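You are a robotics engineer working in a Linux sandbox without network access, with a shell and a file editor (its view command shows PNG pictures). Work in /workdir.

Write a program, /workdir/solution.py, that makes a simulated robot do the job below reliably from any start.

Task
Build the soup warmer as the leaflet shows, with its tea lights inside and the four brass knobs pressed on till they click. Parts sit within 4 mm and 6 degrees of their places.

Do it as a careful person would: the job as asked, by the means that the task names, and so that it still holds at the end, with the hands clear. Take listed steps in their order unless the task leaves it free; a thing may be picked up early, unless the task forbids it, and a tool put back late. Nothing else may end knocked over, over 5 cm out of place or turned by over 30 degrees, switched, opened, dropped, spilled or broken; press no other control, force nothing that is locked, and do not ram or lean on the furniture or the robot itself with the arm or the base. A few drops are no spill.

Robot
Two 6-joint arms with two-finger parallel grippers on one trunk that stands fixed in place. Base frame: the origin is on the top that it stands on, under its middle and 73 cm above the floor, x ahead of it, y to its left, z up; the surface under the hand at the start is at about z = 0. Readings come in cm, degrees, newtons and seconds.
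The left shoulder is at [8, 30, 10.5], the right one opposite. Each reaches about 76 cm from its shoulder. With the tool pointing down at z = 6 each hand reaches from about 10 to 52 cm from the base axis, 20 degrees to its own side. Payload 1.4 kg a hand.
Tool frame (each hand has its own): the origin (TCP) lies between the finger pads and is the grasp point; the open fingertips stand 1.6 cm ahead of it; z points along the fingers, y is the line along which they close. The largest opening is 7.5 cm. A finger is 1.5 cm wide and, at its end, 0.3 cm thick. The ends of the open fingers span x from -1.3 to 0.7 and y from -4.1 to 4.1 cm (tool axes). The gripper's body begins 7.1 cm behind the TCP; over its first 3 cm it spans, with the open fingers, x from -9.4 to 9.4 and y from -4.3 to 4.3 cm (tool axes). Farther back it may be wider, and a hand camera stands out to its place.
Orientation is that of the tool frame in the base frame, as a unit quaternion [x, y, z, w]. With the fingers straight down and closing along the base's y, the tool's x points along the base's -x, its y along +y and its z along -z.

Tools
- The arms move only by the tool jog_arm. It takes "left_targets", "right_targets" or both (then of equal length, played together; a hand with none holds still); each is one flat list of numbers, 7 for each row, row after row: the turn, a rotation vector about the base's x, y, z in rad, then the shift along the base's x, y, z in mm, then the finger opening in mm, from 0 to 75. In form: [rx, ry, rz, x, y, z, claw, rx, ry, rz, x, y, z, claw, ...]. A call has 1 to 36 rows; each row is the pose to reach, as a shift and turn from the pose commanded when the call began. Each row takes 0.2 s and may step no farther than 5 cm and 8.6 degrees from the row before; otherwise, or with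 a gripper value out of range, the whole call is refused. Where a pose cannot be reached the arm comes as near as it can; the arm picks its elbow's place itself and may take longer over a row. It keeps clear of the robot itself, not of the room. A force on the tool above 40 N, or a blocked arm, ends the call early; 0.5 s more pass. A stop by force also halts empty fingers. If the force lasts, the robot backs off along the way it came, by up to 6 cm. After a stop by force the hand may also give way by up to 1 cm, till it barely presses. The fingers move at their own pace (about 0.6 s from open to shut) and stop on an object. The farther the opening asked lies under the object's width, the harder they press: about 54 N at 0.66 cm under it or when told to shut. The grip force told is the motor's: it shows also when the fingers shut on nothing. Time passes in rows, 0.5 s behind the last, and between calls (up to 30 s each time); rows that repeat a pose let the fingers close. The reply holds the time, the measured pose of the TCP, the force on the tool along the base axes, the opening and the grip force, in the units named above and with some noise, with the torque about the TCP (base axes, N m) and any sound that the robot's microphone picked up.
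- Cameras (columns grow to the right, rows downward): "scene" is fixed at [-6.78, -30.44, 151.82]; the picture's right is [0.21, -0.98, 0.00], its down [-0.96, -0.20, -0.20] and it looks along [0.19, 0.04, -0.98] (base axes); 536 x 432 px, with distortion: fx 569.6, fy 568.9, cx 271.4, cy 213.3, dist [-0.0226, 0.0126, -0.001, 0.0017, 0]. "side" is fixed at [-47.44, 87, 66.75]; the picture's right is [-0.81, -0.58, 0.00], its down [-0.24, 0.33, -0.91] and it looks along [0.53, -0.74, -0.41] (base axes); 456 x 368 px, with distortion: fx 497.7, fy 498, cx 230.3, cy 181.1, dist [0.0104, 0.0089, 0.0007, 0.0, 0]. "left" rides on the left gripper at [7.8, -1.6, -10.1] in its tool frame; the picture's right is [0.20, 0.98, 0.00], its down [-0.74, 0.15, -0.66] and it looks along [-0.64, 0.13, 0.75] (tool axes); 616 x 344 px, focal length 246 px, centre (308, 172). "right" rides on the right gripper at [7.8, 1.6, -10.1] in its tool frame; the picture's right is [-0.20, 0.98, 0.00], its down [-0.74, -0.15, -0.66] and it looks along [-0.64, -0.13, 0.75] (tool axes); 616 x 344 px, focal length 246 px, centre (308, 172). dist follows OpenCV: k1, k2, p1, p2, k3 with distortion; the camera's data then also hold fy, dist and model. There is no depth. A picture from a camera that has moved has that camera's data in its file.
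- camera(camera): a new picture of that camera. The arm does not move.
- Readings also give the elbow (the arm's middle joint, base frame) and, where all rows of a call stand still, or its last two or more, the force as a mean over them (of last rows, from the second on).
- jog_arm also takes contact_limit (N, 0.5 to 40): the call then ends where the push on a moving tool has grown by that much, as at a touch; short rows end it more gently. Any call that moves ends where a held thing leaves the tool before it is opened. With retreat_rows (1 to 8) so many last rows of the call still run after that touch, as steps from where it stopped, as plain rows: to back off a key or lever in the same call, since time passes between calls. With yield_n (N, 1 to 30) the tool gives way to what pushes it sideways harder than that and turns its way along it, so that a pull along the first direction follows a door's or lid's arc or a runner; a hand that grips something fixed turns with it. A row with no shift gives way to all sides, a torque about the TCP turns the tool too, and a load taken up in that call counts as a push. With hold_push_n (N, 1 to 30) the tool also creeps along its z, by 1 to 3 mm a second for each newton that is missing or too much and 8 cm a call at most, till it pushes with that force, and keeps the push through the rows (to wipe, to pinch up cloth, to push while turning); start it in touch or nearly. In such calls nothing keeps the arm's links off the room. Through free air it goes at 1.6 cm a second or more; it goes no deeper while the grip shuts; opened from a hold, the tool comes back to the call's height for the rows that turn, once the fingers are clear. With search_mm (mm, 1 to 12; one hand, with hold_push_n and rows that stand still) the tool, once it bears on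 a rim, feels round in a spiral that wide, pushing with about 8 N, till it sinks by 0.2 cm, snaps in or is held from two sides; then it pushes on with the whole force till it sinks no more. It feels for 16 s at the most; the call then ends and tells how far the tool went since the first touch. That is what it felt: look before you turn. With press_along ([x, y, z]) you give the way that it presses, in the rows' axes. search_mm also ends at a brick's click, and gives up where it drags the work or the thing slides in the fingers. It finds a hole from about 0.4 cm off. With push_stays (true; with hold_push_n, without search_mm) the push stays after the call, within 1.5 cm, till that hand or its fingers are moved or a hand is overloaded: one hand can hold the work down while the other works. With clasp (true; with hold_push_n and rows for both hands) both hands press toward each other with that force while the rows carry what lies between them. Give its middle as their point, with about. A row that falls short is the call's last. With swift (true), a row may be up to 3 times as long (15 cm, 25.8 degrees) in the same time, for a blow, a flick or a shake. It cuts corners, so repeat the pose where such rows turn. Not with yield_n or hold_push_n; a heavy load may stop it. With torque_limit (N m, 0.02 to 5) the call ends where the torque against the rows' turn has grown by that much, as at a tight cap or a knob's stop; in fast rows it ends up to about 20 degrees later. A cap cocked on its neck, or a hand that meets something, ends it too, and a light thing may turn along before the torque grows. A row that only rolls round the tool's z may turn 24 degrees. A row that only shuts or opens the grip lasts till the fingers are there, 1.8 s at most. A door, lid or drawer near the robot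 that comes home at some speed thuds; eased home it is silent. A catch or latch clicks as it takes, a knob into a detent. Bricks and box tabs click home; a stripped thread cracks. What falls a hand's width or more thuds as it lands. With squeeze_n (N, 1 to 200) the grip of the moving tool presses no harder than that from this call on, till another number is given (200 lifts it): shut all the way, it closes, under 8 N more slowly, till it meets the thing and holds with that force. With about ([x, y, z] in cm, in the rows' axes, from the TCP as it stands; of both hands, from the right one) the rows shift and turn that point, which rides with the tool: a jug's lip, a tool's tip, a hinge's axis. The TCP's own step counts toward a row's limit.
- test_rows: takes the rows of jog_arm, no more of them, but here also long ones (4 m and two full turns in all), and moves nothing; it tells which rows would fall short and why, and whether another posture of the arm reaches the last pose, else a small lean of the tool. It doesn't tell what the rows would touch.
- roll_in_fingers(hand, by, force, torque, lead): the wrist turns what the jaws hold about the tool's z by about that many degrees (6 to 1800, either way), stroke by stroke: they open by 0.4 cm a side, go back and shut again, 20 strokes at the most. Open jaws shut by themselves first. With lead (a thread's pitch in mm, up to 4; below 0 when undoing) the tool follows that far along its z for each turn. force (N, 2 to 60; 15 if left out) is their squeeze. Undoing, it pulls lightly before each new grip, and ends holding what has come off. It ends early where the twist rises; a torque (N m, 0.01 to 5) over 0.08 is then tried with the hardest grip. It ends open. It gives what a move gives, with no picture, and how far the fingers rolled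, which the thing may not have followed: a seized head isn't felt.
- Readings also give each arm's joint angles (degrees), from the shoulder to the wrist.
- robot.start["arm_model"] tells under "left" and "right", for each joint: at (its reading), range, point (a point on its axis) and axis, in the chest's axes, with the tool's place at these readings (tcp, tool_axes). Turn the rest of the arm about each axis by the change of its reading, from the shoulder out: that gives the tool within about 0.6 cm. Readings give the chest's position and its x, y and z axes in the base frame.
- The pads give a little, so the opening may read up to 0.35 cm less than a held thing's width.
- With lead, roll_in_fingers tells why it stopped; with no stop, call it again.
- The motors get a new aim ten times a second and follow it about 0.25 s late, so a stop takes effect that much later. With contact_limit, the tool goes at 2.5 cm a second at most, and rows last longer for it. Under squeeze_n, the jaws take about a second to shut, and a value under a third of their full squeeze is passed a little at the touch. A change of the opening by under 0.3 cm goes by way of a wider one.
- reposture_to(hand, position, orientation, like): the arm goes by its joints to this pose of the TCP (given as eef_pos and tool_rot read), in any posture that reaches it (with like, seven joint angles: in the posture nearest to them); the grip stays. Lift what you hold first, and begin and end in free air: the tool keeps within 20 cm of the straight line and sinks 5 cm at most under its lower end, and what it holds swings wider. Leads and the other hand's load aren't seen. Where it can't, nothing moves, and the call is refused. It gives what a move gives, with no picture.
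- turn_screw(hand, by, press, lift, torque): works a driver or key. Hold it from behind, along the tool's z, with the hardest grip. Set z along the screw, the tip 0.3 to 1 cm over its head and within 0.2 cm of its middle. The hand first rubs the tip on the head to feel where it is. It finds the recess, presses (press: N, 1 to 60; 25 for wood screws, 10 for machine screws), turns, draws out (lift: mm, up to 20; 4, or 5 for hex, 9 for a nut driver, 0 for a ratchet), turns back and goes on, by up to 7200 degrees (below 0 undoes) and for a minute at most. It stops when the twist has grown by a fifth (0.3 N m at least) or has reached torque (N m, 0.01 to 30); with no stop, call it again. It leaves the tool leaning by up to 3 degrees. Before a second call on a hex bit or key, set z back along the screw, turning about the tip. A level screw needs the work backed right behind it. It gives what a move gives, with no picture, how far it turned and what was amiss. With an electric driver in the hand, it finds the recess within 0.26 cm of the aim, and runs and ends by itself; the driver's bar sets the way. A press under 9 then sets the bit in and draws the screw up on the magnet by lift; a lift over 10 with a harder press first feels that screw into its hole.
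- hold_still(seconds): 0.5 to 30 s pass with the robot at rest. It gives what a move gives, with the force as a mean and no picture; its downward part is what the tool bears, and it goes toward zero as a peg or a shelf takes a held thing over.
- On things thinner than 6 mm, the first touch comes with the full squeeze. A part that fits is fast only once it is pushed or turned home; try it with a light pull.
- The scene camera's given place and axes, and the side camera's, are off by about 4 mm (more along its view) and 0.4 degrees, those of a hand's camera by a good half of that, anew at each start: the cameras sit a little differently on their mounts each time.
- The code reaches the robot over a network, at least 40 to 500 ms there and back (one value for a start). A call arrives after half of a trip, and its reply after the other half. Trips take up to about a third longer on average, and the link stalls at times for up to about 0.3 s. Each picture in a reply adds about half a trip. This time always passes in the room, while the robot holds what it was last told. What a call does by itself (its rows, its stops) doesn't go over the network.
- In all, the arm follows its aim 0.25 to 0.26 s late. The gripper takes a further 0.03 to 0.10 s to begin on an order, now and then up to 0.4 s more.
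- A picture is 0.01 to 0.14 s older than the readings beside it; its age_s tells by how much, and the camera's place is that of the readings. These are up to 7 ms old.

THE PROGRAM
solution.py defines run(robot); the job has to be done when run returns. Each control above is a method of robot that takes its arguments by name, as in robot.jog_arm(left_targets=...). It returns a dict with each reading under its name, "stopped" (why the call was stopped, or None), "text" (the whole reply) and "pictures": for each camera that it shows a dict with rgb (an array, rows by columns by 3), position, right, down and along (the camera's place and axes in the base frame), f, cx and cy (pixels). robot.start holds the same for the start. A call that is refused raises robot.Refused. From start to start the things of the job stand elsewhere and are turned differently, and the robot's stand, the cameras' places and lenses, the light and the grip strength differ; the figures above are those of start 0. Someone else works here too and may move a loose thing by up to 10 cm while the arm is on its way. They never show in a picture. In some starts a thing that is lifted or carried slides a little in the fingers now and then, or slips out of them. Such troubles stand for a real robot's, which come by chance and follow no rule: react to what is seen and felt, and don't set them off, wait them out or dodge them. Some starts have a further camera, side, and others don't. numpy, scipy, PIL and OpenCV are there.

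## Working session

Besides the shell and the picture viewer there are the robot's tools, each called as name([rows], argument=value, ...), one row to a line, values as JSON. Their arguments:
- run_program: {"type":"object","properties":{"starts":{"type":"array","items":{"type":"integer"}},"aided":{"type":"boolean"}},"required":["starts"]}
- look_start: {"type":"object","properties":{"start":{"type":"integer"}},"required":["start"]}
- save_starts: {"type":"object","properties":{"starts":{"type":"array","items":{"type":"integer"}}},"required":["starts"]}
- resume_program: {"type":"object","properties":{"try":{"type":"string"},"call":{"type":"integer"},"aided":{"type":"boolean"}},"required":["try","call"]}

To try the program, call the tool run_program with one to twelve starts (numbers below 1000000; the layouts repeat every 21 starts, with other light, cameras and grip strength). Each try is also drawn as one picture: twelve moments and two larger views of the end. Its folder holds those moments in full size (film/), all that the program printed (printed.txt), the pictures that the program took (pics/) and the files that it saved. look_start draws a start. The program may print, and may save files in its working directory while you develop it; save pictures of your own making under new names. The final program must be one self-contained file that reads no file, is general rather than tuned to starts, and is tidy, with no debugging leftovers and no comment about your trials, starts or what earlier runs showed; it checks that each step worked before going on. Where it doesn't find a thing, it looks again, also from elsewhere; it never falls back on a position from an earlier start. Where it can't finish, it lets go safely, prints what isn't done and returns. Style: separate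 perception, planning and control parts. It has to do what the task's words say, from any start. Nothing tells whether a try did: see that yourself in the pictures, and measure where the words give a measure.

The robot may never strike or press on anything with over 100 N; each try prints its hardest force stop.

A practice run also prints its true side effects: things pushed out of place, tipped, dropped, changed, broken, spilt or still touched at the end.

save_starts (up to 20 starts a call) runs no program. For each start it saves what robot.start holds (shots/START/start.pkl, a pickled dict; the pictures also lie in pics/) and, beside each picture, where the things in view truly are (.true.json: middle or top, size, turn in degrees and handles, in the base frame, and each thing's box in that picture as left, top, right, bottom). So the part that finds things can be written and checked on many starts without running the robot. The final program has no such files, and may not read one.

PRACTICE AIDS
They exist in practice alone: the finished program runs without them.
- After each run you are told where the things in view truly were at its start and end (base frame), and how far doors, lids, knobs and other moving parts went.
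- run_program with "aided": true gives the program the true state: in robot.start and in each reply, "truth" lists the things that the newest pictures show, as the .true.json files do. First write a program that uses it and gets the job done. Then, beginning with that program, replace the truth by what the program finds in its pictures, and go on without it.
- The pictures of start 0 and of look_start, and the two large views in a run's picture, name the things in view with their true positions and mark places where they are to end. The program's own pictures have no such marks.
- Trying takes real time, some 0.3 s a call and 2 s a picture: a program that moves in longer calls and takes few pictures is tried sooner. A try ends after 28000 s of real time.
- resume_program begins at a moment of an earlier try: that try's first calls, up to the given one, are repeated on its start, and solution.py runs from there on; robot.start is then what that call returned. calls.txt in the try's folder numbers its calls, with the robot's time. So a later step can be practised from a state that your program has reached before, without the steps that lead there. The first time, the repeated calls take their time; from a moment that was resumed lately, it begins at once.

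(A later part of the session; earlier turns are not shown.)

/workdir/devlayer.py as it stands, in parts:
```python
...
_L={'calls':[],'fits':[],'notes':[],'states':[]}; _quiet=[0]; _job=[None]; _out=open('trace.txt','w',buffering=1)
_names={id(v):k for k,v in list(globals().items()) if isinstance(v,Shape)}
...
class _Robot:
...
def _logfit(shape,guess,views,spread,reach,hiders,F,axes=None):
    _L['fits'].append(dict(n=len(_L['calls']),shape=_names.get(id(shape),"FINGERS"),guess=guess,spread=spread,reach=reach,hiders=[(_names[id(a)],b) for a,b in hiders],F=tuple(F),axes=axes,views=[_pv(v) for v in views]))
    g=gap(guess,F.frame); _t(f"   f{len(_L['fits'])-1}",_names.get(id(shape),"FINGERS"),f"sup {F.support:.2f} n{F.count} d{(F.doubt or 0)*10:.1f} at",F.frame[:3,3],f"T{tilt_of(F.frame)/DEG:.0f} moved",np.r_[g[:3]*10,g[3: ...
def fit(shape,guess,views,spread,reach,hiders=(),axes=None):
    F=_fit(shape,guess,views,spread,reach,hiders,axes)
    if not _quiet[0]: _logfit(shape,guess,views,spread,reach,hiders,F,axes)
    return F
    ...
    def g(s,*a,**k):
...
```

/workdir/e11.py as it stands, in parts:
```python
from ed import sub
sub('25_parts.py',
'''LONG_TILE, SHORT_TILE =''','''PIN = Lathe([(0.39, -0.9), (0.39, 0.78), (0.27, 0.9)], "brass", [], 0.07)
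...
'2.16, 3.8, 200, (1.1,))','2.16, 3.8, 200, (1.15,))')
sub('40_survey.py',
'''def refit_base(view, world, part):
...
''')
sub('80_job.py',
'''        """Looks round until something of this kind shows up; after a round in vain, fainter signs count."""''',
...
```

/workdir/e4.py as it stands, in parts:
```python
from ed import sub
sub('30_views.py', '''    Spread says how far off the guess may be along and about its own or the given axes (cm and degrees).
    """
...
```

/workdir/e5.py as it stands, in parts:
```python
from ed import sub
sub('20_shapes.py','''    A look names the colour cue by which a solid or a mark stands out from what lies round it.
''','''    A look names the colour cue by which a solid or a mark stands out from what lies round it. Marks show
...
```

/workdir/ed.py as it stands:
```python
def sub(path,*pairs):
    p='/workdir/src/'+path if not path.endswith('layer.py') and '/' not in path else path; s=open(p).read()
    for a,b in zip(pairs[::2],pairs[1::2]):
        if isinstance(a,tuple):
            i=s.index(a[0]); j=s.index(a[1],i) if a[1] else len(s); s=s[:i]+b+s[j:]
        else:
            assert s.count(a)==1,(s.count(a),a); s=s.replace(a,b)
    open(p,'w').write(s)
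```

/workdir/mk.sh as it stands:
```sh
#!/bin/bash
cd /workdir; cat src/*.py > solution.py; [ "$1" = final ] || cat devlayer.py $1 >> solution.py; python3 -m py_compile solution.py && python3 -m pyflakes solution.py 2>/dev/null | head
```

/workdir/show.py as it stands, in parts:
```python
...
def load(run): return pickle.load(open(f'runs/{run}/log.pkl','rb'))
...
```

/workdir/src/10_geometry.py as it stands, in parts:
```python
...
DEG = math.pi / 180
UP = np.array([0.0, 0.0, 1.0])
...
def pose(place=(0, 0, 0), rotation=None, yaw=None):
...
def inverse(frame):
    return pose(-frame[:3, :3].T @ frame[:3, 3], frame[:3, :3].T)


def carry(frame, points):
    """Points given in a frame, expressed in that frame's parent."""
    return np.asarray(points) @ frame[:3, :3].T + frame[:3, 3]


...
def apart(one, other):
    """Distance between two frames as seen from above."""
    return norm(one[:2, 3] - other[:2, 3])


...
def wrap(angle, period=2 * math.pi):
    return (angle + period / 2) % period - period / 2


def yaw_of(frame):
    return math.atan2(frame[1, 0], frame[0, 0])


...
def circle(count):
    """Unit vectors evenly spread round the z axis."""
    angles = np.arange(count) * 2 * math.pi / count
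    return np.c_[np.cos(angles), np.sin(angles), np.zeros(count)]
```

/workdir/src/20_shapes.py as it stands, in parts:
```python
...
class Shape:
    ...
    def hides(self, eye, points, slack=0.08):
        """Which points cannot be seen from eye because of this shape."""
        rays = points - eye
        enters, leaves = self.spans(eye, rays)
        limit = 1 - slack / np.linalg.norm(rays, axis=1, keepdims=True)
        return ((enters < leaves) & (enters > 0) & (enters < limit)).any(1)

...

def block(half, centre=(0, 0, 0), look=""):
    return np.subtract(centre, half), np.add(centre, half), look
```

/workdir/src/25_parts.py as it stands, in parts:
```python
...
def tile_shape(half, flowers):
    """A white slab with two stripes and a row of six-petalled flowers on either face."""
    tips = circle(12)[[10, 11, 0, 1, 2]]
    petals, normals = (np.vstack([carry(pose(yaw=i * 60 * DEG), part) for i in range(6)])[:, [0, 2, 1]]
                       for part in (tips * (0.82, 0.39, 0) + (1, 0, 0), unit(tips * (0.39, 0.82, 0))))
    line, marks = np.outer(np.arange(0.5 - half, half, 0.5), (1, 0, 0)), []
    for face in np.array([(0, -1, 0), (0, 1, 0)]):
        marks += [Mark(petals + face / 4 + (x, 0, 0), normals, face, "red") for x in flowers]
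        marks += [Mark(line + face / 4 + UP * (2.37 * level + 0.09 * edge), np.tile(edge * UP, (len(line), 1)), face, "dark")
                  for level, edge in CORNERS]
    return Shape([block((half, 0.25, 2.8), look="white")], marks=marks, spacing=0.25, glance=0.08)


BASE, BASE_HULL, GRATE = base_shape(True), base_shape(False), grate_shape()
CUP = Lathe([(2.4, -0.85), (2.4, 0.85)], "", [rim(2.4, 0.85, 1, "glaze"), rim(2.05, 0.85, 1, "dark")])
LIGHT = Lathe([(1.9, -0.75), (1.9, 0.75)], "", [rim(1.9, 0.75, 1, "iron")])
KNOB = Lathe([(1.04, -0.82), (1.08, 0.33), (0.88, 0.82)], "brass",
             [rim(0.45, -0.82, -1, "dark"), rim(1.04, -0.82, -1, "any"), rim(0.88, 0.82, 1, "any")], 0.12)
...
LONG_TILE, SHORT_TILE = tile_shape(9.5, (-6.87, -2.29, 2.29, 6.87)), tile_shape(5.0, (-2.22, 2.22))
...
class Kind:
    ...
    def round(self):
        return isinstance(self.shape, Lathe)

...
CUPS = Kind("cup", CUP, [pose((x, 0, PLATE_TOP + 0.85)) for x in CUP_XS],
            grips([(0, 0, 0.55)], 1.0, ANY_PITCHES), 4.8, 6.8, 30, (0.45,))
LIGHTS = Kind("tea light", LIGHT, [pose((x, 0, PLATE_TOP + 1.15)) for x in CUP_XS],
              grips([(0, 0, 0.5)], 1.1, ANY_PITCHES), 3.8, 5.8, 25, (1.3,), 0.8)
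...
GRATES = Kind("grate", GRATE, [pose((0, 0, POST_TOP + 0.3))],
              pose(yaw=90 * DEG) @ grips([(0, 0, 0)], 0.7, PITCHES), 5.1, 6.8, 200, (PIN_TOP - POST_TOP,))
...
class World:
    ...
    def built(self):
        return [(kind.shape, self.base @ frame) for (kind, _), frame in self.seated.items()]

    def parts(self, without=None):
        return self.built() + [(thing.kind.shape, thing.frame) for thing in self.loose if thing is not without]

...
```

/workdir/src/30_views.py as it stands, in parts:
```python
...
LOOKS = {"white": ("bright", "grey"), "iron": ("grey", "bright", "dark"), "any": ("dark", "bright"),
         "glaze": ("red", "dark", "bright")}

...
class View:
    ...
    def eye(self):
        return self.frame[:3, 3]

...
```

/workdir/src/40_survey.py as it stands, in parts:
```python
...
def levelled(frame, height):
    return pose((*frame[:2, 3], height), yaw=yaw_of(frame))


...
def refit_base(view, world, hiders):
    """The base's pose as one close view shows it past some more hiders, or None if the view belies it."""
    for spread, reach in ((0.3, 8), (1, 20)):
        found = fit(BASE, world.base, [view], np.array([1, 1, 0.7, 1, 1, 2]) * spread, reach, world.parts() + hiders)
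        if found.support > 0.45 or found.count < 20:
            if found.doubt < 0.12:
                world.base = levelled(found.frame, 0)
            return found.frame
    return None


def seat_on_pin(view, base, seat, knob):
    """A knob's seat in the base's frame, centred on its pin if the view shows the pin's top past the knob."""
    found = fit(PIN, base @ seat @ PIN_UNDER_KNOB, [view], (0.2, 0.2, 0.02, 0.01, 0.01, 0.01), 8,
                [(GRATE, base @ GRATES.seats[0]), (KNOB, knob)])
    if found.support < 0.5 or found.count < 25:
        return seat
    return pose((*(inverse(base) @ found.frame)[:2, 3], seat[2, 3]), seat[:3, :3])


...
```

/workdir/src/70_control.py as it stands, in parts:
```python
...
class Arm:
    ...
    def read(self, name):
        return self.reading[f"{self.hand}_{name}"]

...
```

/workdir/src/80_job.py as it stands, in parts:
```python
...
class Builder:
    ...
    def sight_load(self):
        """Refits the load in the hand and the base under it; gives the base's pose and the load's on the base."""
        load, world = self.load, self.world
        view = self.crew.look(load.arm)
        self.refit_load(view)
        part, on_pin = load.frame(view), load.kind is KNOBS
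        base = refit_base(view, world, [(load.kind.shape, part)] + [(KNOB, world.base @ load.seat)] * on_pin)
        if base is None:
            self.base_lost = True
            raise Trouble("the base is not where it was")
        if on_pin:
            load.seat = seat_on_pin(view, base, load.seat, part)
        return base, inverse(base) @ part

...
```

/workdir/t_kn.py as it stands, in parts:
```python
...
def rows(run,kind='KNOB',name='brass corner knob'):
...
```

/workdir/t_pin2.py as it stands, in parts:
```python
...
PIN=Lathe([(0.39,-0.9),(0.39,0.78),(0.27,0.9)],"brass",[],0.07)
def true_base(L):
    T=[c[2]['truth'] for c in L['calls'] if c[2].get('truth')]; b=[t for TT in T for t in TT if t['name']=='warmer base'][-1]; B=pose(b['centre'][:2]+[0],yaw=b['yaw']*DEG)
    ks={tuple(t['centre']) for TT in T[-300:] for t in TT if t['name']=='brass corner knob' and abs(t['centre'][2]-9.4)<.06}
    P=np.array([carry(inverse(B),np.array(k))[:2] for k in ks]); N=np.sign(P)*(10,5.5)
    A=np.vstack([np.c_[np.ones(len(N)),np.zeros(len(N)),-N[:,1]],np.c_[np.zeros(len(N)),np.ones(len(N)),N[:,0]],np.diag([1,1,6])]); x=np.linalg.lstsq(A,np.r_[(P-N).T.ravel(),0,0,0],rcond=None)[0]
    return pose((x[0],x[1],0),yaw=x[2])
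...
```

```bash
cd /workdir && for r in 022_start14 021_start1 020_start5 020_start18; do awk '/pick .* knob/{k=1} k' runs/$r/trace.txt | grep -E "\. in|snap|hold_push|SEATED" | sed -E "s/ +/ /g; s/\[ /[/g; s/^\[[0-9]+ [0-9]+s\] //; s/, 'press_along': \[0, 0, -1\]//; s/'hold_push_n': //; s/-> truth.*SEATED/\n/; s/\. in \[([^ ]+) ([^ ]+) ([^ ]+) .*/(\1 \2 \3)/; s/\] [0-9.]+ [0-9.]+$/]/" | tr '\n' ' ' | sed 's/   /\n/g'; echo; done | cut -c1-900
```

```text
(-0.5 -0.3 5.2) | {} ['heard: snap'] [0.5, 0.8, 0.1]
(-0.1 0.7 6.2) | {} ['heard: snap'] [1.6, -0.2, 5.3]
(-1.1 -0.5 6.1) (-0.9 -0. 0.7) | {20} ['heard: snap'] [-0.4, 0.1, 16.8] | {2} [] [-5.3, -0.1, 5.3]
(-0.3 1.9 5.1) | {} ['heard: snap'] [-3.2, 1.6, 1.6]

(1.1 -1.4 11.4) (1.8 0.4 1.3) | {} ['heard: snap'] [2.3, 4.8, 1.5]
(-0.8 -0.6 4.7) | {} ['heard: snap'] [3.9, 1.6, 4.9]
(-1. -0.5 4.2) | {} ['heard: snap'] [5.7, -0.5, 4.7]
(-0.1 0.1 3.1) | {} ['heard: snap'] [3.6, 4.2, 1.2]

(-0.2 -0.4 5.6) (-0.2 -0.3 0.3) | {20} ['heard: snap'] [-0.1, 1.0, 18.8] | {2} [] [-1.5, -1.9, 5.4]
(-0.3 -0.4 3.7) | {} ['heard: snap'] [0.0, -1.3, 1.0]
(-0.5 0.3 5.7) (0.4 -0.1 0.1) | {20} ['heard: snap'] [-0.8, -0.6, 17.7] | {2} [] [-4.4, -0.4, 7.4]
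(0.5 -0.7 5.1) | {} ['heard: snap'] [4.0, 1.7, 1.8]

(-0.1 0.6 5.2) | {} ['heard: snap'] [-0.6, -1.0, 1.5]
(-0.2 0.3 4.9) | {} ['heard: snap'] [-0.6, -0.7, 1.7]
(-0.2 0.5 2.1) (-0.2 0.4 0.8) | {20} ['heard: snap'] [0.1, -1.2, 18.0] | {2} [] [-4.1, -0.1, 8.0]
(1.6 2.4 10.4) (-0.1 -0.3 4.1) | {} ['heard: snap'] [1.9, 3.1, -0.1]
```

```bash
cd /workdir && cat > t_x.py <<'EOF'
exec(open('t_kn.py').read())
L,out=rows('022_start19')
for r in out:
    if 900<r[0]<960 or 990<r[0]<1040:
        f=L['fits'][r[2]]; K=f['hiders'][-1][1]; a=L['fits'][r[2]-1]; h=inverse(a['axes'])@K
        print(r[0],r[2],'true h',round((r[4][2]-9.35)*10,1),'err',(r[5]@(r[3]-r[4])*10).round(1),'held',(h[:3,3]*10).round(1),round(math.degrees(math.asin(h[0,2])),1),round(L['fits'][r[2]-2]['F'][1],2),round(a['F'][1],2),a['F'][2])
EOF
python3 t_x.py
```

```text
902 596 true h 32.5 err [-1.5 -1.  -0.8] held [ 1.5 -0.2  8. ] -4.1 0.92 0.92 43
905 599 true h 15.5 err [-3.  -0.5 -1.5] held [ 1.3 -0.1  8.2] -4.0 0.86 0.87 43
908 602 true h 17.5 err [-1.9 -0.9 -1.4] held [ 1.3 -0.1  8.2] -4.0 0.82 0.82 43
914 605 true h 11.5 err [-1.5 -1.2 -5.3] held [ 1.4 -0.1  8.1] -4.2 0.86 0.86 43
917 608 true h 11.5 err [-1.6 -0.3 -5.3] held [ 1.5 -0.1  8. ] -4.4 0.85 0.85 42
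921 611 true h 19.5 err [-1.3 -0.9 -3.5] held [ 1.5 -0.1  8.1] -4.4 0.82 0.8 43
923 614 true h 19.5 err [-2.5 -1.2 -0.4] held [ 1.5 -0.1  8. ] -4.4 0.82 0.82 43
925 617 true h 16.5 err [-1.6 -1.1 -5.1] held [ 1.4 -0.1  8.1] -4.3 0.85 0.85 43
928 620 true h 21.5 err [-1.6 -1.  -1.7] held [ 1.5 -0.1  8. ] -4.5 0.85 0.86 43
935 623 true h 11.5 err [-1.2 -0.4 -3.6] held [ 1.3 -0.2  8.2] -4.3 0.85 0.85 43
938 626 true h 11.5 err [-1.9 -0.8 -0.6] held [ 1.2 -0.2  8.4] -4.2 0.88 0.88 43
942 629 true h 22.5 err [-1.5 -0.6 -1.2] held [ 1.4 -0.2  8.2] -4.5 0.85 0.85 43
944 632 true h 16.5 err [-0.8 -0.3 -5.4] held [ 1.2 -0.1  8.3] -4.3 0.88 0.86 42
949 635 true h 21.5 err [-1.4 -0.2 -4.1] held [ 1.2 -0.1  8.3] -4.3 0.85 0.85 42
951 638 true h 17.5 err [-1.3 -0.5 -5. ] held [ 1.2 -0.1  8.3] -4.2 0.85 0.85 41
956 641 true h 9.5 err [-1.4 -1.  -5.7] held [ 1.4 -0.2  8.2] -4.5 0.97 0.97 43
958 644 true h 5.5 err [-1.3 -1.  -5.8] held [ 1.3 -0.2  8.2] -4.4 0.97 0.97 43
991 653 true h 36.5 err [-0.7 -0.2  0.1] held [ 2.4 -0.   9. ] -15.0 0.9 0.91 48
995 656 true h 13.5 err [-2.7  0.2 -1. ] held [ 2.6 -0.1  8.9] -15.0 0.71 0.71 47
999 659 true h 15.5 err [ 0.6 -0.8  0.1] held [ 2.6 -0.1  8.8] -14.9 0.77 0.79 47
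1003 662 true h 14.5 err [ 4.6 -0.3  2. ] held [ 2.7 -0.1  8.7] -15.0 0.74 0.72 47
1007 665 true h 11.5 err [ 0.5 -0.3 -0.2] held [ 2.9 -0.2  8.4] -15.1 0.88 0.88 46
1010 668 true h 16.5 err [-3.2 -0.5 -0.7] held [ 3.  -0.1  8.3] -15.1 0.75 0.73 47
1015 671 true h 13.5 err [-3.  -0.3 -1.1] held [ 2.9 -0.   8.4] -15.0 0.72 0.73 47
1022 674 true h 11.5 err [-2.4 -0.1 -1.8] held [ 2.7 -0.   8.7] -14.9 0.75 0.78 47
1026 677 true h 19.5 err [-3.  -0.3  3.4] held [ 2.5 -0.   8.9] -14.7 0.87 0.87 47
1029 680 true h 12.5 err [-2.3 -0.1 -1.5] held [ 2.5 -0.1  8.9] -14.8 0.75 0.75 47
1031 683 true h 16.5 err [-2.3  0.4 -1.3] held [ 2.6 -0.   8.9] -14.9 0.77 0.77 47
1038 686 true h 11.5 err [-2.3  0.3 -1.4] held [ 2.6 -0.   8.8] -14.9 0.8 0.8 47
```

```bash
cd /workdir && python3 show.py 022_start19 605 626 656 662 r=0 s=1.3 c=2 g=0.6; grep -E " f(599|605|614|626|653|656|659|662|665) " runs/022_start19/trace.txt | sed -E 's/ +/ /g'
```

```text
[905 1194s] f599 BASE sup 0.54 n103 d0.8 at [35.37 2.12 0.19] T0 moved [ 2.4 -1.2 1.9 0.3 0.2 -1.1]
[914 1202s] f605 BASE sup 0.81 n141 d0.7 at [35.17 2.11 0.52] T0 moved [-0.6 -0.8 5.2 0. -0. 0.1]
[923 1210s] f614 BASE sup 0.73 n140 d0.7 at [35.3 2.13 0.12] T0 moved [-0.2 1. 1.2 0.2 0.1 0. ]
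[938 1223s] f626 BASE sup 0.68 n120 d0.6 at [35.37 2.13 -0.01] T0 moved [ 1.1 0.2 -0.1 0.3 -0. -0.1]
[991 1292s] f653 BASE sup 0.60 n67 d1.8 at [35.2 2.06 -0.05] T0 moved [-0.5 -0.8 -0.5 0.2 0.1 0.6]
[995 1296s] f656 BASE sup 0.71 n54 d2.1 at [35.32 2.12 0.14] T0 moved [ 0.7 -0.1 1.4 0. 0.1 0.8]
[999 1299s] f659 BASE sup 0.64 n61 d2.0 at [35.12 2.02 0.01] T0 moved [-1.3 -1.1 0.1 0. -0. 0.5]
[1003 1302s] f662 BASE sup 0.70 n64 d2.0 at [34.96 1.78 -0.13] T0 moved [-3. -3.6 -1.3 0.1 0.1 -0.1]
[1007 1307s] f665 BASE sup 0.62 n62 d2.0 at [35.17 1.96 -0. ] T0 moved [-0.9 -1.8 -0. 0.1 0.1 0.3]
```

View /workdir/v/a.png

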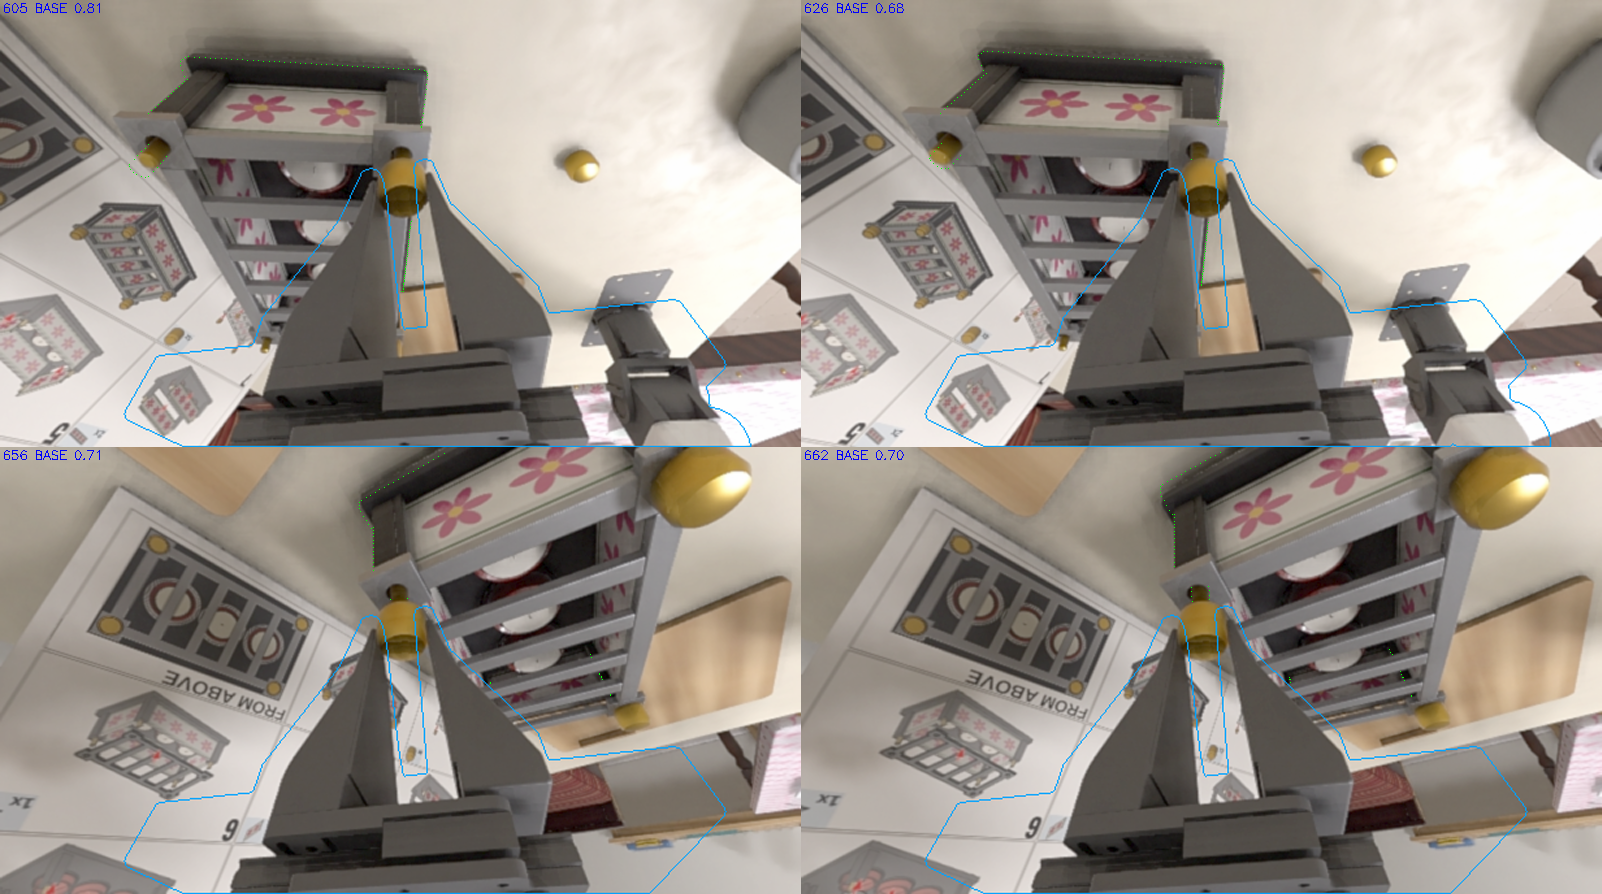

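```bash
cd /workdir && cat > e12.py <<'EOF'
from ed import sub
sub('20_shapes.py','''def block(''','''class Assembly:
    """Solids (shape, frame) that move as one and hide one another."""

    def __init__(self, members):
        self.members = members

    def outline(self, eye, pixel_angle):
        parts = []
        for shape, frame in self.members:
            points, tangents, outward, looks = shape.outline(carry(inverse(frame), eye), pixel_angle)
            points, seen = carry(frame, points), np.ones(len(points), bool)
            for other, place in self.members:
                if place is not frame:
                    seen[seen] = ~other.hides(carry(inverse(place), eye), carry(inverse(place), points[seen]))
            parts.append((points[seen], tangents[seen] @ frame[:3, :3].T, outward[seen] @ frame[:3, :3].T, looks[seen]))
        return [np.concatenate(column) for column in zip(*parts)]


def block(''')
EOF
python3 e12.py; cat > t_pin3.py <<'EOF'
exec(open('t_pin2.py').read())
ALL=[]; OPT=[(),(LONG_TILE,SHORT_TILE),(LONG_TILE,SHORT_TILE,GRATE,KNOB)]; tt=np.zeros(3); SUP=[]
for run in sys.argv[1:]:
    L,out=rows(run); C=inverse(true_base(L)); S_=None; res=[]
    for r in out:
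        f=L['fits'][r[2]]; B=f['F'][0]; K=f['hiders'][-1][1]; sg=np.sign(r[3][:2]); N=np.r_[sg*(10,5.5),8.7]; G=B@pose(N)
        b=[t for t in L['calls'][f['n']-1][2]['truth'] if t['name']=='warmer base'][0]; flip=abs(wrap(yaw_of(B)-b['yaw']*DEG))>1.5; Z=pose(yaw=math.pi*flip); true=carry(Z@C@Z,r[4])-N
        if not (r[3][2]>12.2 or (S_ and r[3][2]>9.6 and r[0]-S_[0]<70 and len(res[-1][2])<6)): continue
        f,S,V,H=parts(run,L,r[2]); g=f['guess']; Gs=[]; sup=[]
        for i,o in enumerate(OPT):
            t0=time.time(); mem=[h for h in H[:-1] if h[0] in o and apart(h[1],g)<12]; A=Assembly([(BASE,pose())]+[(s,inverse(g)@F) for s,F in mem])
            F=fit(A,g,V,np.array([1,1,.7,1,1,2])*.3,8,[h for h in H if not any(h is m for m in mem)]+[(KNOB,g@pose(N+UP*.65))]); Gs.append(F.frame@pose(N)); tt[i]+=time.time()-t0; sup+=[F.support,F.count]
        SUP.append(sup)
        if r[3][2]>12.2:
            Fs=[fit(PIN,G2,V,(.2,.2,.02,.01,.01,.01),8,[(GRATE,G2@pose(-N)@GRATES.seats[0]),H[-1]]) for G2 in Gs]
            S_=(r[0],[inverse(G2)@F.frame if F.count>25 else np.eye(4) for G2,F in zip(Gs,Fs)]); res.append([run[4:],r[0],[]])
        else: res[-1][2].append(np.ravel([r[5]@(B[:3,:3].T@(K-P)[:3,3]-true)*10 for P in [a@b for a,b in zip(Gs,S_[1])]+[Gs[2]]]))
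    for a,n,e in res:
        if e: e=np.array(e); ALL.append(np.mean(e**2,0)); print(a,n,len(e),*[e[:,i:i+3].mean(0).round(1) for i in(0,3,6,9)])
print(np.sqrt(np.mean(ALL,0)).reshape(4,3),tt/len(SUP),np.percentile(SUP,[0,10,50],axis=0))
EOF
OMP_NUM_THREADS=1 python3 t_pin3.py 022_start19 022_start14 021_start1 020_start5 020_start18 | sed -E 's/ +/ /g'
```

```text
start19 603 6 [-0.1 -0.6 0.3] [-0.6 -0.6 0.8] [-0. -0.4 -0.3] [-1.2 0. -0.3]
start19 720 5 [-2.3 -0.1 0.2] [-2.3 -0.2 0.3] [-1.2 -0.4 -0.9] [-0.3 0.8 -0.9]
start19 770 6 [-1.6 0.7 0.1] [ 0.3 -0.1 -0.5] [-1. 0. 1.7] [-1.7 0.6 1.7]
start19 902 6 [ 1.2 -0.5 -3.7] [-0.9 -0.6 0.4] [-1.4 -0.6 1.6] [-1. 0.4 1.7]
start19 991 6 [ 2.3 -0.3 -0.2] [ 0.9 -0.3 -0.5] [-1.2 -1.9 1.9] [-1.3 -1.7 1.9]
start14 597 2 [-0.5 0.4 0.8] [-0.4 0.4 0.7] [ 0. 0.4 -0. ] [-0.3 0.5 -0. ]
start14 633 2 [-0.3 -0. 0.3] [ 0.1 -0.1 -0.1] [-0.7 -0. 0.3] [-1.4 0.2 0.3]
start14 703 2 [0.1 0.2 0.1] [-0.2 0.3 0.6] [ 0.2 0.1 -0.1] [-0.5 0.7 -0.1]
start14 775 2 [-0.3 0.1 0.4] [ 0.4 0.3 -0.9] [ 0.3 0.2 -0.9] [ 0.1 -0.5 -0.9]
start1 526 6 [-0.9 -0. -0.1] [-1.8 0. 0.5] [-1.9 0. 0.7] [-1.2 -0.3 0.7]
start1 583 2 [-0.4 1. 1. ] [-0.3 0.4 -1.4] [-0.2 0.1 1.3] [-0.2 0.1 1.3]
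start1 696 2 [-1.4 0.4 0.3] [-1.4 0.5 0.6] [ 0.2 0.3 -1.5] [-0.4 0.7 -1.5]
start1 737 3 [-0.6 -0.2 0.1] [ 1.9 -0.3 -1.4] [ 0.2 -0.4 -0.4] [ 0.4 -0.2 -0.4]
start5 595 2 [-0.5 0. -0.9] [-0.5 0.1 -0.5] [-0.8 -0.2 0.4] [-1.1 -0.1 0.4]
start5 631 2 [-0.4 -0. -1. ] [-0.3 -0.2 -0.8] [-1.6 0.5 -0.2] [-0.5 -0.6 -0.2]
start5 664 2 [-0.5 0.2 -0.7] [-0.3 0.5 -0.4] [-0.1 0.1 -0.7] [ 0.3 0.2 -0.7]
start5 733 2 [ 0.3 0.3 -0.3] [-0.8 -0.5 0.5] [ 0.5 0.8 -0.4] [-1.6 0.4 -0.4]
start18 579 3 [-0.7 -0.2 -0.2] [ 0.1 0. -0.2] [ 0.8 0.2 -0.7] [-0.1 0.1 -0.7]
start18 625 2 [0.1 0. 0.1] [-0.4 0.2 0.6] [-0.1 -0.1 0.4] [-0.7 -0.5 0.4]
start18 651 1 [ 0.6 -0.3 -0.4] [ 0.7 -0.3 -0.4] [ 0.5 -0. -0.1] [-0.6 -0.8 -0.1]
start18 694 6 [ 0.3 -0. -0.8] [ 1.6 -0.4 -1.5] [ 1.1 -0.3 -1. ] [ 0.3 -0.1 -1. ]
[[1.2 0.46 1.07]
 [1.04 0.42 0.81]
 [0.93 0.6 0.97]
 [0.93 0.65 0.97]] [0.07 0.18 0.27] [[ 0. 0. 0.38 154. 0.45 319. ]
 [ 0.65 16. 0.53 219. 0.49 441. ]
 [ 0.8 64. 0.64 486. 0.6 913. ]]
```

```bash
cd /workdir && python3 - <<'EOF'
s=open('t_pin3.py').read()
s=s.replace("OPT=[(),(LONG_TILE,SHORT_TILE),(LONG_TILE,SHORT_TILE,GRATE,KNOB)]","OPT=[(LONG_TILE,SHORT_TILE),(LONG_TILE,SHORT_TILE,KNOB),(LONG_TILE,SHORT_TILE,GRATE,KNOB)]")
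s=s.replace("for run in sys","""def flowers(S):
    F=copy.copy(S); F.marks=[m for m in S.marks if m.look=='red']; F.creases=S.creases[:4]+[np.full(len(S.creases[4]),'','U8')]; F.glance=.2; return F
FL={LONG_TILE:flowers(LONG_TILE),SHORT_TILE:flowers(SHORT_TILE)}
for run in sys""").replace("[(s,inverse(g)@F) for","[(FL.get(s,s),inverse(g)@F) for")
s=s.replace("if e: e=np.array(e); ALL.append(np.mean(e**2,0)); print(a,n,len(e),*[e[:,i:i+3].mean(0).round(1) for i in(0,3,6,9)])","if e: e=np.array(e); ALL.append(np.mean(e**2,0))")
s+="print(np.sqrt(np.max(ALL,0)).reshape(4,3))"
open('t_pin4.py','w').write(s)
EOF
OMP_NUM_THREADS=1 python3 t_pin4.py 022_start19 022_start14 021_start1 020_start5 020_start18 | sed -E 's/ +/ /g'
```

```text
[[1.08 0.56 0.89]
 [0.93 0.56 0.78]
 [0.82 0.41 0.81]
 [0.85 0.57 0.81]] [0.1 0.12 0.18] [[ 0.52 29. 0.52 29. 0.45 200. ]
 [ 0.59 85. 0.57 108. 0.55 326. ]
 [ 0.73 197. 0.68 253. 0.64 648. ]]
[[2.21 1.83 1.83]
 [2.21 1.83 1.75]
 [2.01 0.78 1.37]
 [1.7 0.87 1.37]]
```

```bash
cd /workdir && cat > e13.py <<'EOF'
from ed import sub
sub('20_shapes.py',
'''    """Solids (shape, frame) that move as one and hide one another."""

    def __init__(self, members):
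        self.members = members
''','''    """Solids (shape, frame) that move as one and hide one another; edges of the faint looks are left out."""

    def __init__(self, members, faint):
        self.members, self.faint = members, faint
''','np.ones(len(points), bool)\n            for other','~np.isin(looks, self.faint)\n            for other')
sub('25_parts.py','(len(line), 1)), face, "dark")','(len(line), 1)), face, "stripe")',
'''    def parts(self, without=None):''','''    def assembly(self):
        """The base with the parts that sit snugly on it, and the other parts."""
        snug = [(kind.shape, frame) for (kind, _), frame in self.seated.items() if kind not in (CUPS, LIGHTS)]
        others = [solid for solid in self.built() if solid[0] in (CUP, LIGHT)]
        return Assembly([(BASE, pose())] + snug, ("white", "stripe")), others + [(t.kind.shape, t.frame) for t in self.loose]

    def parts(self, without=None):''')
sub('30_views.py','"glaze": ("red", "dark", "bright")}','"glaze": ("red", "dark", "bright"), "stripe": ("dark",)}')
EOF
python3 e13.py; cat > t_asm.py <<'EOF'
exec(open('t_pin2.py').read())
for kind,name in (('GRATE','warmer grate'),('SHORT_TILE','short flower tile'),('KNOB','brass corner knob')):
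  E=[];W=[]
  for run in sys.argv[1:]:
    L,out=rows(run,kind,name); C=inverse(true_base(L))
    for r in out[::1 if kind=='GRATE' else 3]:
        f,S,V,H=parts(run,L,r[2]); g=f['guess']; K=H[-1][1]
        b=[t for t in L['calls'][f['n']-1][2]['truth'] if t['name']=='warmer base'][0]; flip=abs(wrap(yaw_of(g)-b['yaw']*DEG))>1.5; Z=pose(yaw=math.pi*flip); true=carry(Z@C@Z,r[4])
        mem=[h for h in H[:-1] if h[0] not in (CUP,LIGHT) and apart(h[1],g)<12]; A=Assembly([(BASE,pose())]+[(s,inverse(g)@F) for s,F in mem],('white','stripe')); hid=[h for h in H if not any(h is m for m in mem)]
        F=fit(A,g,V,np.array([1,1,.7,1,1,2])*.3,8,hid); E.append(np.r_[(r[3]-true)*10,((inverse(F.frame)@K)[:3,3]-true)*10,f['F'][1],F.support])
        if len(E)%3==0:
            d=circle(7)[len(E)%7]; M=pose(d*3); W.append([fit(A,M@g,V,np.array([1,1,.7,1,1,2])*s,re,hid).support for s,re in((.3,8),(1,20))]); F=fit(A,pose(d*.7)@g,V,np.array([1,1,.7,1,1,2])*.3,8,hid); W[-1]+=[F.support,apart(F.frame,f['F'][0])]
  E=np.array(E); print(kind,len(E),np.sqrt((E[:,:6]**2).mean(0)),'sup',np.percentile(E[:,6:],[0,50],axis=0).T.ravel(),'wrong',np.percentile(np.array(W)[:,:2],[50,100],axis=0).T.ravel(),[(round(w[2],2),round(w[3],1)) for w in W])
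EOF
OMP_NUM_THREADS=1 python3 t_asm.py 022_start19 022_start14 021_start1 020_start5 020_start18 | sed -E 's/np.float64//g; s/ +/ /g'
```

```text
GRATE 20 [0.52 0.36 0.55 0.56 0.56 0.5 ] sup [0.73 0.8 0.56 0.7 ] wrong [0.07 0.09 0.08 0.12] [((0.27), 0.2), ((0.44), 0.3), ((0.62), 0.0), ((0.2), 0.5), ((0.39), 0.2), ((0.39), 0.3)]
SHORT_TILE 27 [0.5 1.34 1.54 0.35 1.17 1.29] sup [0.69 0.9 0.67 0.82] wrong [0.09 0.19 0.15 0.24] [((0.44), 0.1), ((0.89), 0.0), ((0.3), 0.3), ((0.67), 0.1), ((0.79), 0.1), ((0.22), 0.9), ((0.74), 0.1), ((0.82), 0.1), ((0.14), 0.9)]
KNOB 51 [1.85 1.17 1.17 0.68 0.88 0.91] sup [0. 0.74 0.47 0.6 ] wrong [0.17 0.3 0.2 0.26] [((0.53), 0.0), ((0.53), 0.2), ((0.45), 0.1), ((0.62), 0.1), ((0.35), 0.0), ((0.61), 0.2), ((0.6), 0.0), ((0.51), 0.1), ((0.54), 0.3), ((0.41), 1.0), ((0.38), 0.4), ((0.46), 0.3), ((0.39), 0.7), ((0.38), 0.6), ((0.13), 0.7), ((0.67), 0.0), ((0.47), 0.1)]
```

```bash
cd /workdir && cat > e14.py <<'EOF'
from ed import sub
sub('40_survey.py',
('''    for spread, reach in ((0.3, 8), (1, 20)):''','''def seat_on_pin('''),'''    (assembly, others), spread = world.assembly(), np.array([1, 1, 0.7, 1, 1, 2])
    found = fit(assembly, world.base, [view], 0.3 * spread, 8, others + hiders)
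    if found.support < 0.55 and found.count > 20:
        found = max(found, fit(assembly, world.base, [view], spread, 20, others + hiders), key=lambda each: each.support)
        if found.support < 0.4:
            return None
    if found.doubt < 0.12:
        world.base = levelled(found.frame, 0)
    return found.frame


''')
sub('80_job.py','[(load.kind.shape, part)] + [(KNOB, world.base @ load.seat)] * on_pin','[(KNOB, world.base @ load.seat)] * on_pin + [(load.kind.shape, part)]')
sub('devlayer.py','''shape=_names.get(id(shape),"FINGERS")''','''shape=_names.get(id(shape),"BASE" if isinstance(shape,Assembly) else "FINGERS")''',
'''",_names.get(id(shape),"FINGERS"),f''','''",_L['fits'][-1]['shape'],f''')
EOF
python3 e14.py; ./mk.sh
```

```text
(no output)
```

run_program(starts=[19,3], aided=true)

```text
start 19: the program ran to its end; ended at 760 s after 601 calls; force stops 0; side effects: warmer tile is still touched; picture: runs/023_start19/film.png
truly, at the start (base frame, cm): warmer base middle [35.7, 1.3, 4.8], turned 74.0 degrees; candle cup middle [34.0, 49.7, 0.9], turned 39.0 degrees; tea light middle [13.1, 46.3, 0.9], turned -155.0 degrees; candle cup middle [17.9, -2.8, 0.9], turned -106.0 degrees; tea light middle [11.6, 13.6, 0.9], turned -163.0 degrees; candle cup middle [20.4, 5.7, 0.9], turned 50.0 degrees; tea light middle [21.5, 17.9, 1.8], turned -93.0 degrees; long flower tile middle [43.0, -29.9, 3.7], turned -92.0 degrees; long flower tile middle [37.6, -29.8, 3.7], turned -92.0 degrees; short flower tile middle [32.0, -22.8, 3.7], turned -92.0 degrees; short flower tile middle [31.6, -36.4, 3.7], turned -92.0 degrees; warmer grate middle [39.0, 30.5, 2.4], turned -90.0 degrees; brass corner knob middle [22.8, -32.4,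 1.8], turned -56.0 degrees; brass corner knob middle [15.8, -8.9, 0.9], turned -44.0 degrees; brass corner knob middle [5.9, -45.4, 0.9], turned -89.0 degrees; brass corner knob middle [27.3, -36.0, 1.8], turned -128.0 degrees
truly, at the end (base frame, cm): warmer base middle [35.7, 1.3, 4.8], turned 74.0 degrees; candle cup middle [37.3, 7.1, 2.7], turned -53.0 degrees; tea light middle [34.1, -4.6, 3.1], turned 65.0 degrees; candle cup middle [34.1, -4.4, 2.7], turned -123.0 degrees; tea light middle [35.7, 1.3, 3.1], turned -147.0 degrees; candle cup middle [35.7, 1.2, 2.7], turned 20.0 degrees; tea light middle [37.4, 7.1, 3.1], turned -110.0 degrees; long flower tile middle [30.4, 2.9, 4.6], turned -106.0 degrees; long flower tile middle [40.9, -0.3, 4.6], turned -106.0 degrees; short flower tile middle [38.9, 11.1, 19.0], turned -18.0 degrees; short flower tile middle [32.8, -8.2, 4.6], turned -16.0 degrees; warmer grate middle [39.0, 30.5, 2.4], turned -90.0 degrees; brass corner knob middle [22.9, -32.4, 1.8], turned -57.0 degrees; brass corner knob middle [15.8, -8.9, 0.9], turned -44.0 degrees; brass corner knob middle [5.9, -45.4, 0.9], turned -89.0 degrees; brass corner knob middle [27.4, -36.0, 1.8], turned -128.0 degrees
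TypeError: 'NoneType' object is not iterable
seated 9 calls 601 time 759.9 cpu 121 | 600 a short tile does not go into its seat

start 3: the program ran to its end; ended at 1501 s after 1300 calls; force stops 1, the hardest at 40 N; side effects: none; picture: runs/023_start3/film.png
truly, at the start (base frame, cm): warmer base middle [36.7, 21.1, 4.8], turned -74.0 degrees; candle cup middle [12.2, 42.0, 0.9], turned -82.0 degrees; tea light middle [27.0, 50.3, 1.8], turned 1.0 degrees; candle cup middle [20.7, 14.0, 0.9], turned -9.0 degrees; tea light middle [5.6, 48.2, 0.9], turned -160.0 degrees; candle cup middle [19.6, 69.2, 0.9], turned -49.0 degrees; tea light middle [30.4, 70.1, 0.9], turned 73.0 degrees; long flower tile middle [42.5, -9.3, 3.7], turned -91.0 degrees; long flower tile middle [37.1, -9.2, 3.7], turned -91.0 degrees; short flower tile middle [31.5, -2.2, 3.7], turned -91.0 degrees; short flower tile middle [31.1, -15.8, 3.7], turned -91.0 degrees; warmer grate middle [39.0, 50.5, 2.4], turned -90.0 degrees; brass corner knob middle [21.5, -29.8, 0.9], turned 32.0 degrees; brass corner knob middle [58.0, -2.9, 0.9], turned 29.0 degrees; brass corner knob middle [51.4, -10.6, 0.9], turned -86.0 degrees; brass corner knob middle [27.7, -1.9, 1.8], turned 89.0 degrees
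truly, at the end (base frame, cm): warmer base middle [36.7, 21.1, 4.8], turned -74.0 degrees; candle cup middle [35.0, 26.9, 2.7], turned -128.0 degrees; tea light middle [36.7, 21.2, 3.1], turned -61.0 degrees; candle cup middle [36.7, 21.2, 2.7], turned 20.0 degrees; tea light middle [34.9, 26.9, 3.1], turned 80.0 degrees; candle cup middle [38.3, 15.4, 2.7], turned -138.0 degrees; tea light middle [38.3, 15.6, 3.1], turned -16.0 degrees; long flower tile middle [41.9, 22.6, 4.6], turned -74.0 degrees; long flower tile middle [31.3, 19.7, 4.6], turned -74.0 degrees; short flower tile middle [34.0, 30.7, 4.6], turned 16.0 degrees; short flower tile middle [39.2, 11.5, 4.6], turned 16.0 degrees; warmer grate middle [36.6, 21.2, 8.1], turned -75.0 degrees; brass corner knob middle [39.3, 32.2, 9.4], turned -164.0 degrees; brass corner knob middle [44.7, 12.9, 9.4], turned 89.0 degrees; brass corner knob middle [34.1, 10.0, 9.4], turned -42.0 degrees; brass corner knob middle [28.7, 29.3, 9.4], turned 133.0 degrees
seated 15 calls 1300 time 1501.0 cpu 255 | 477 a long tile does not go into its seat | 604 a long tile cannot be seated as it is held | 1250 a knob does not go into its seat
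```

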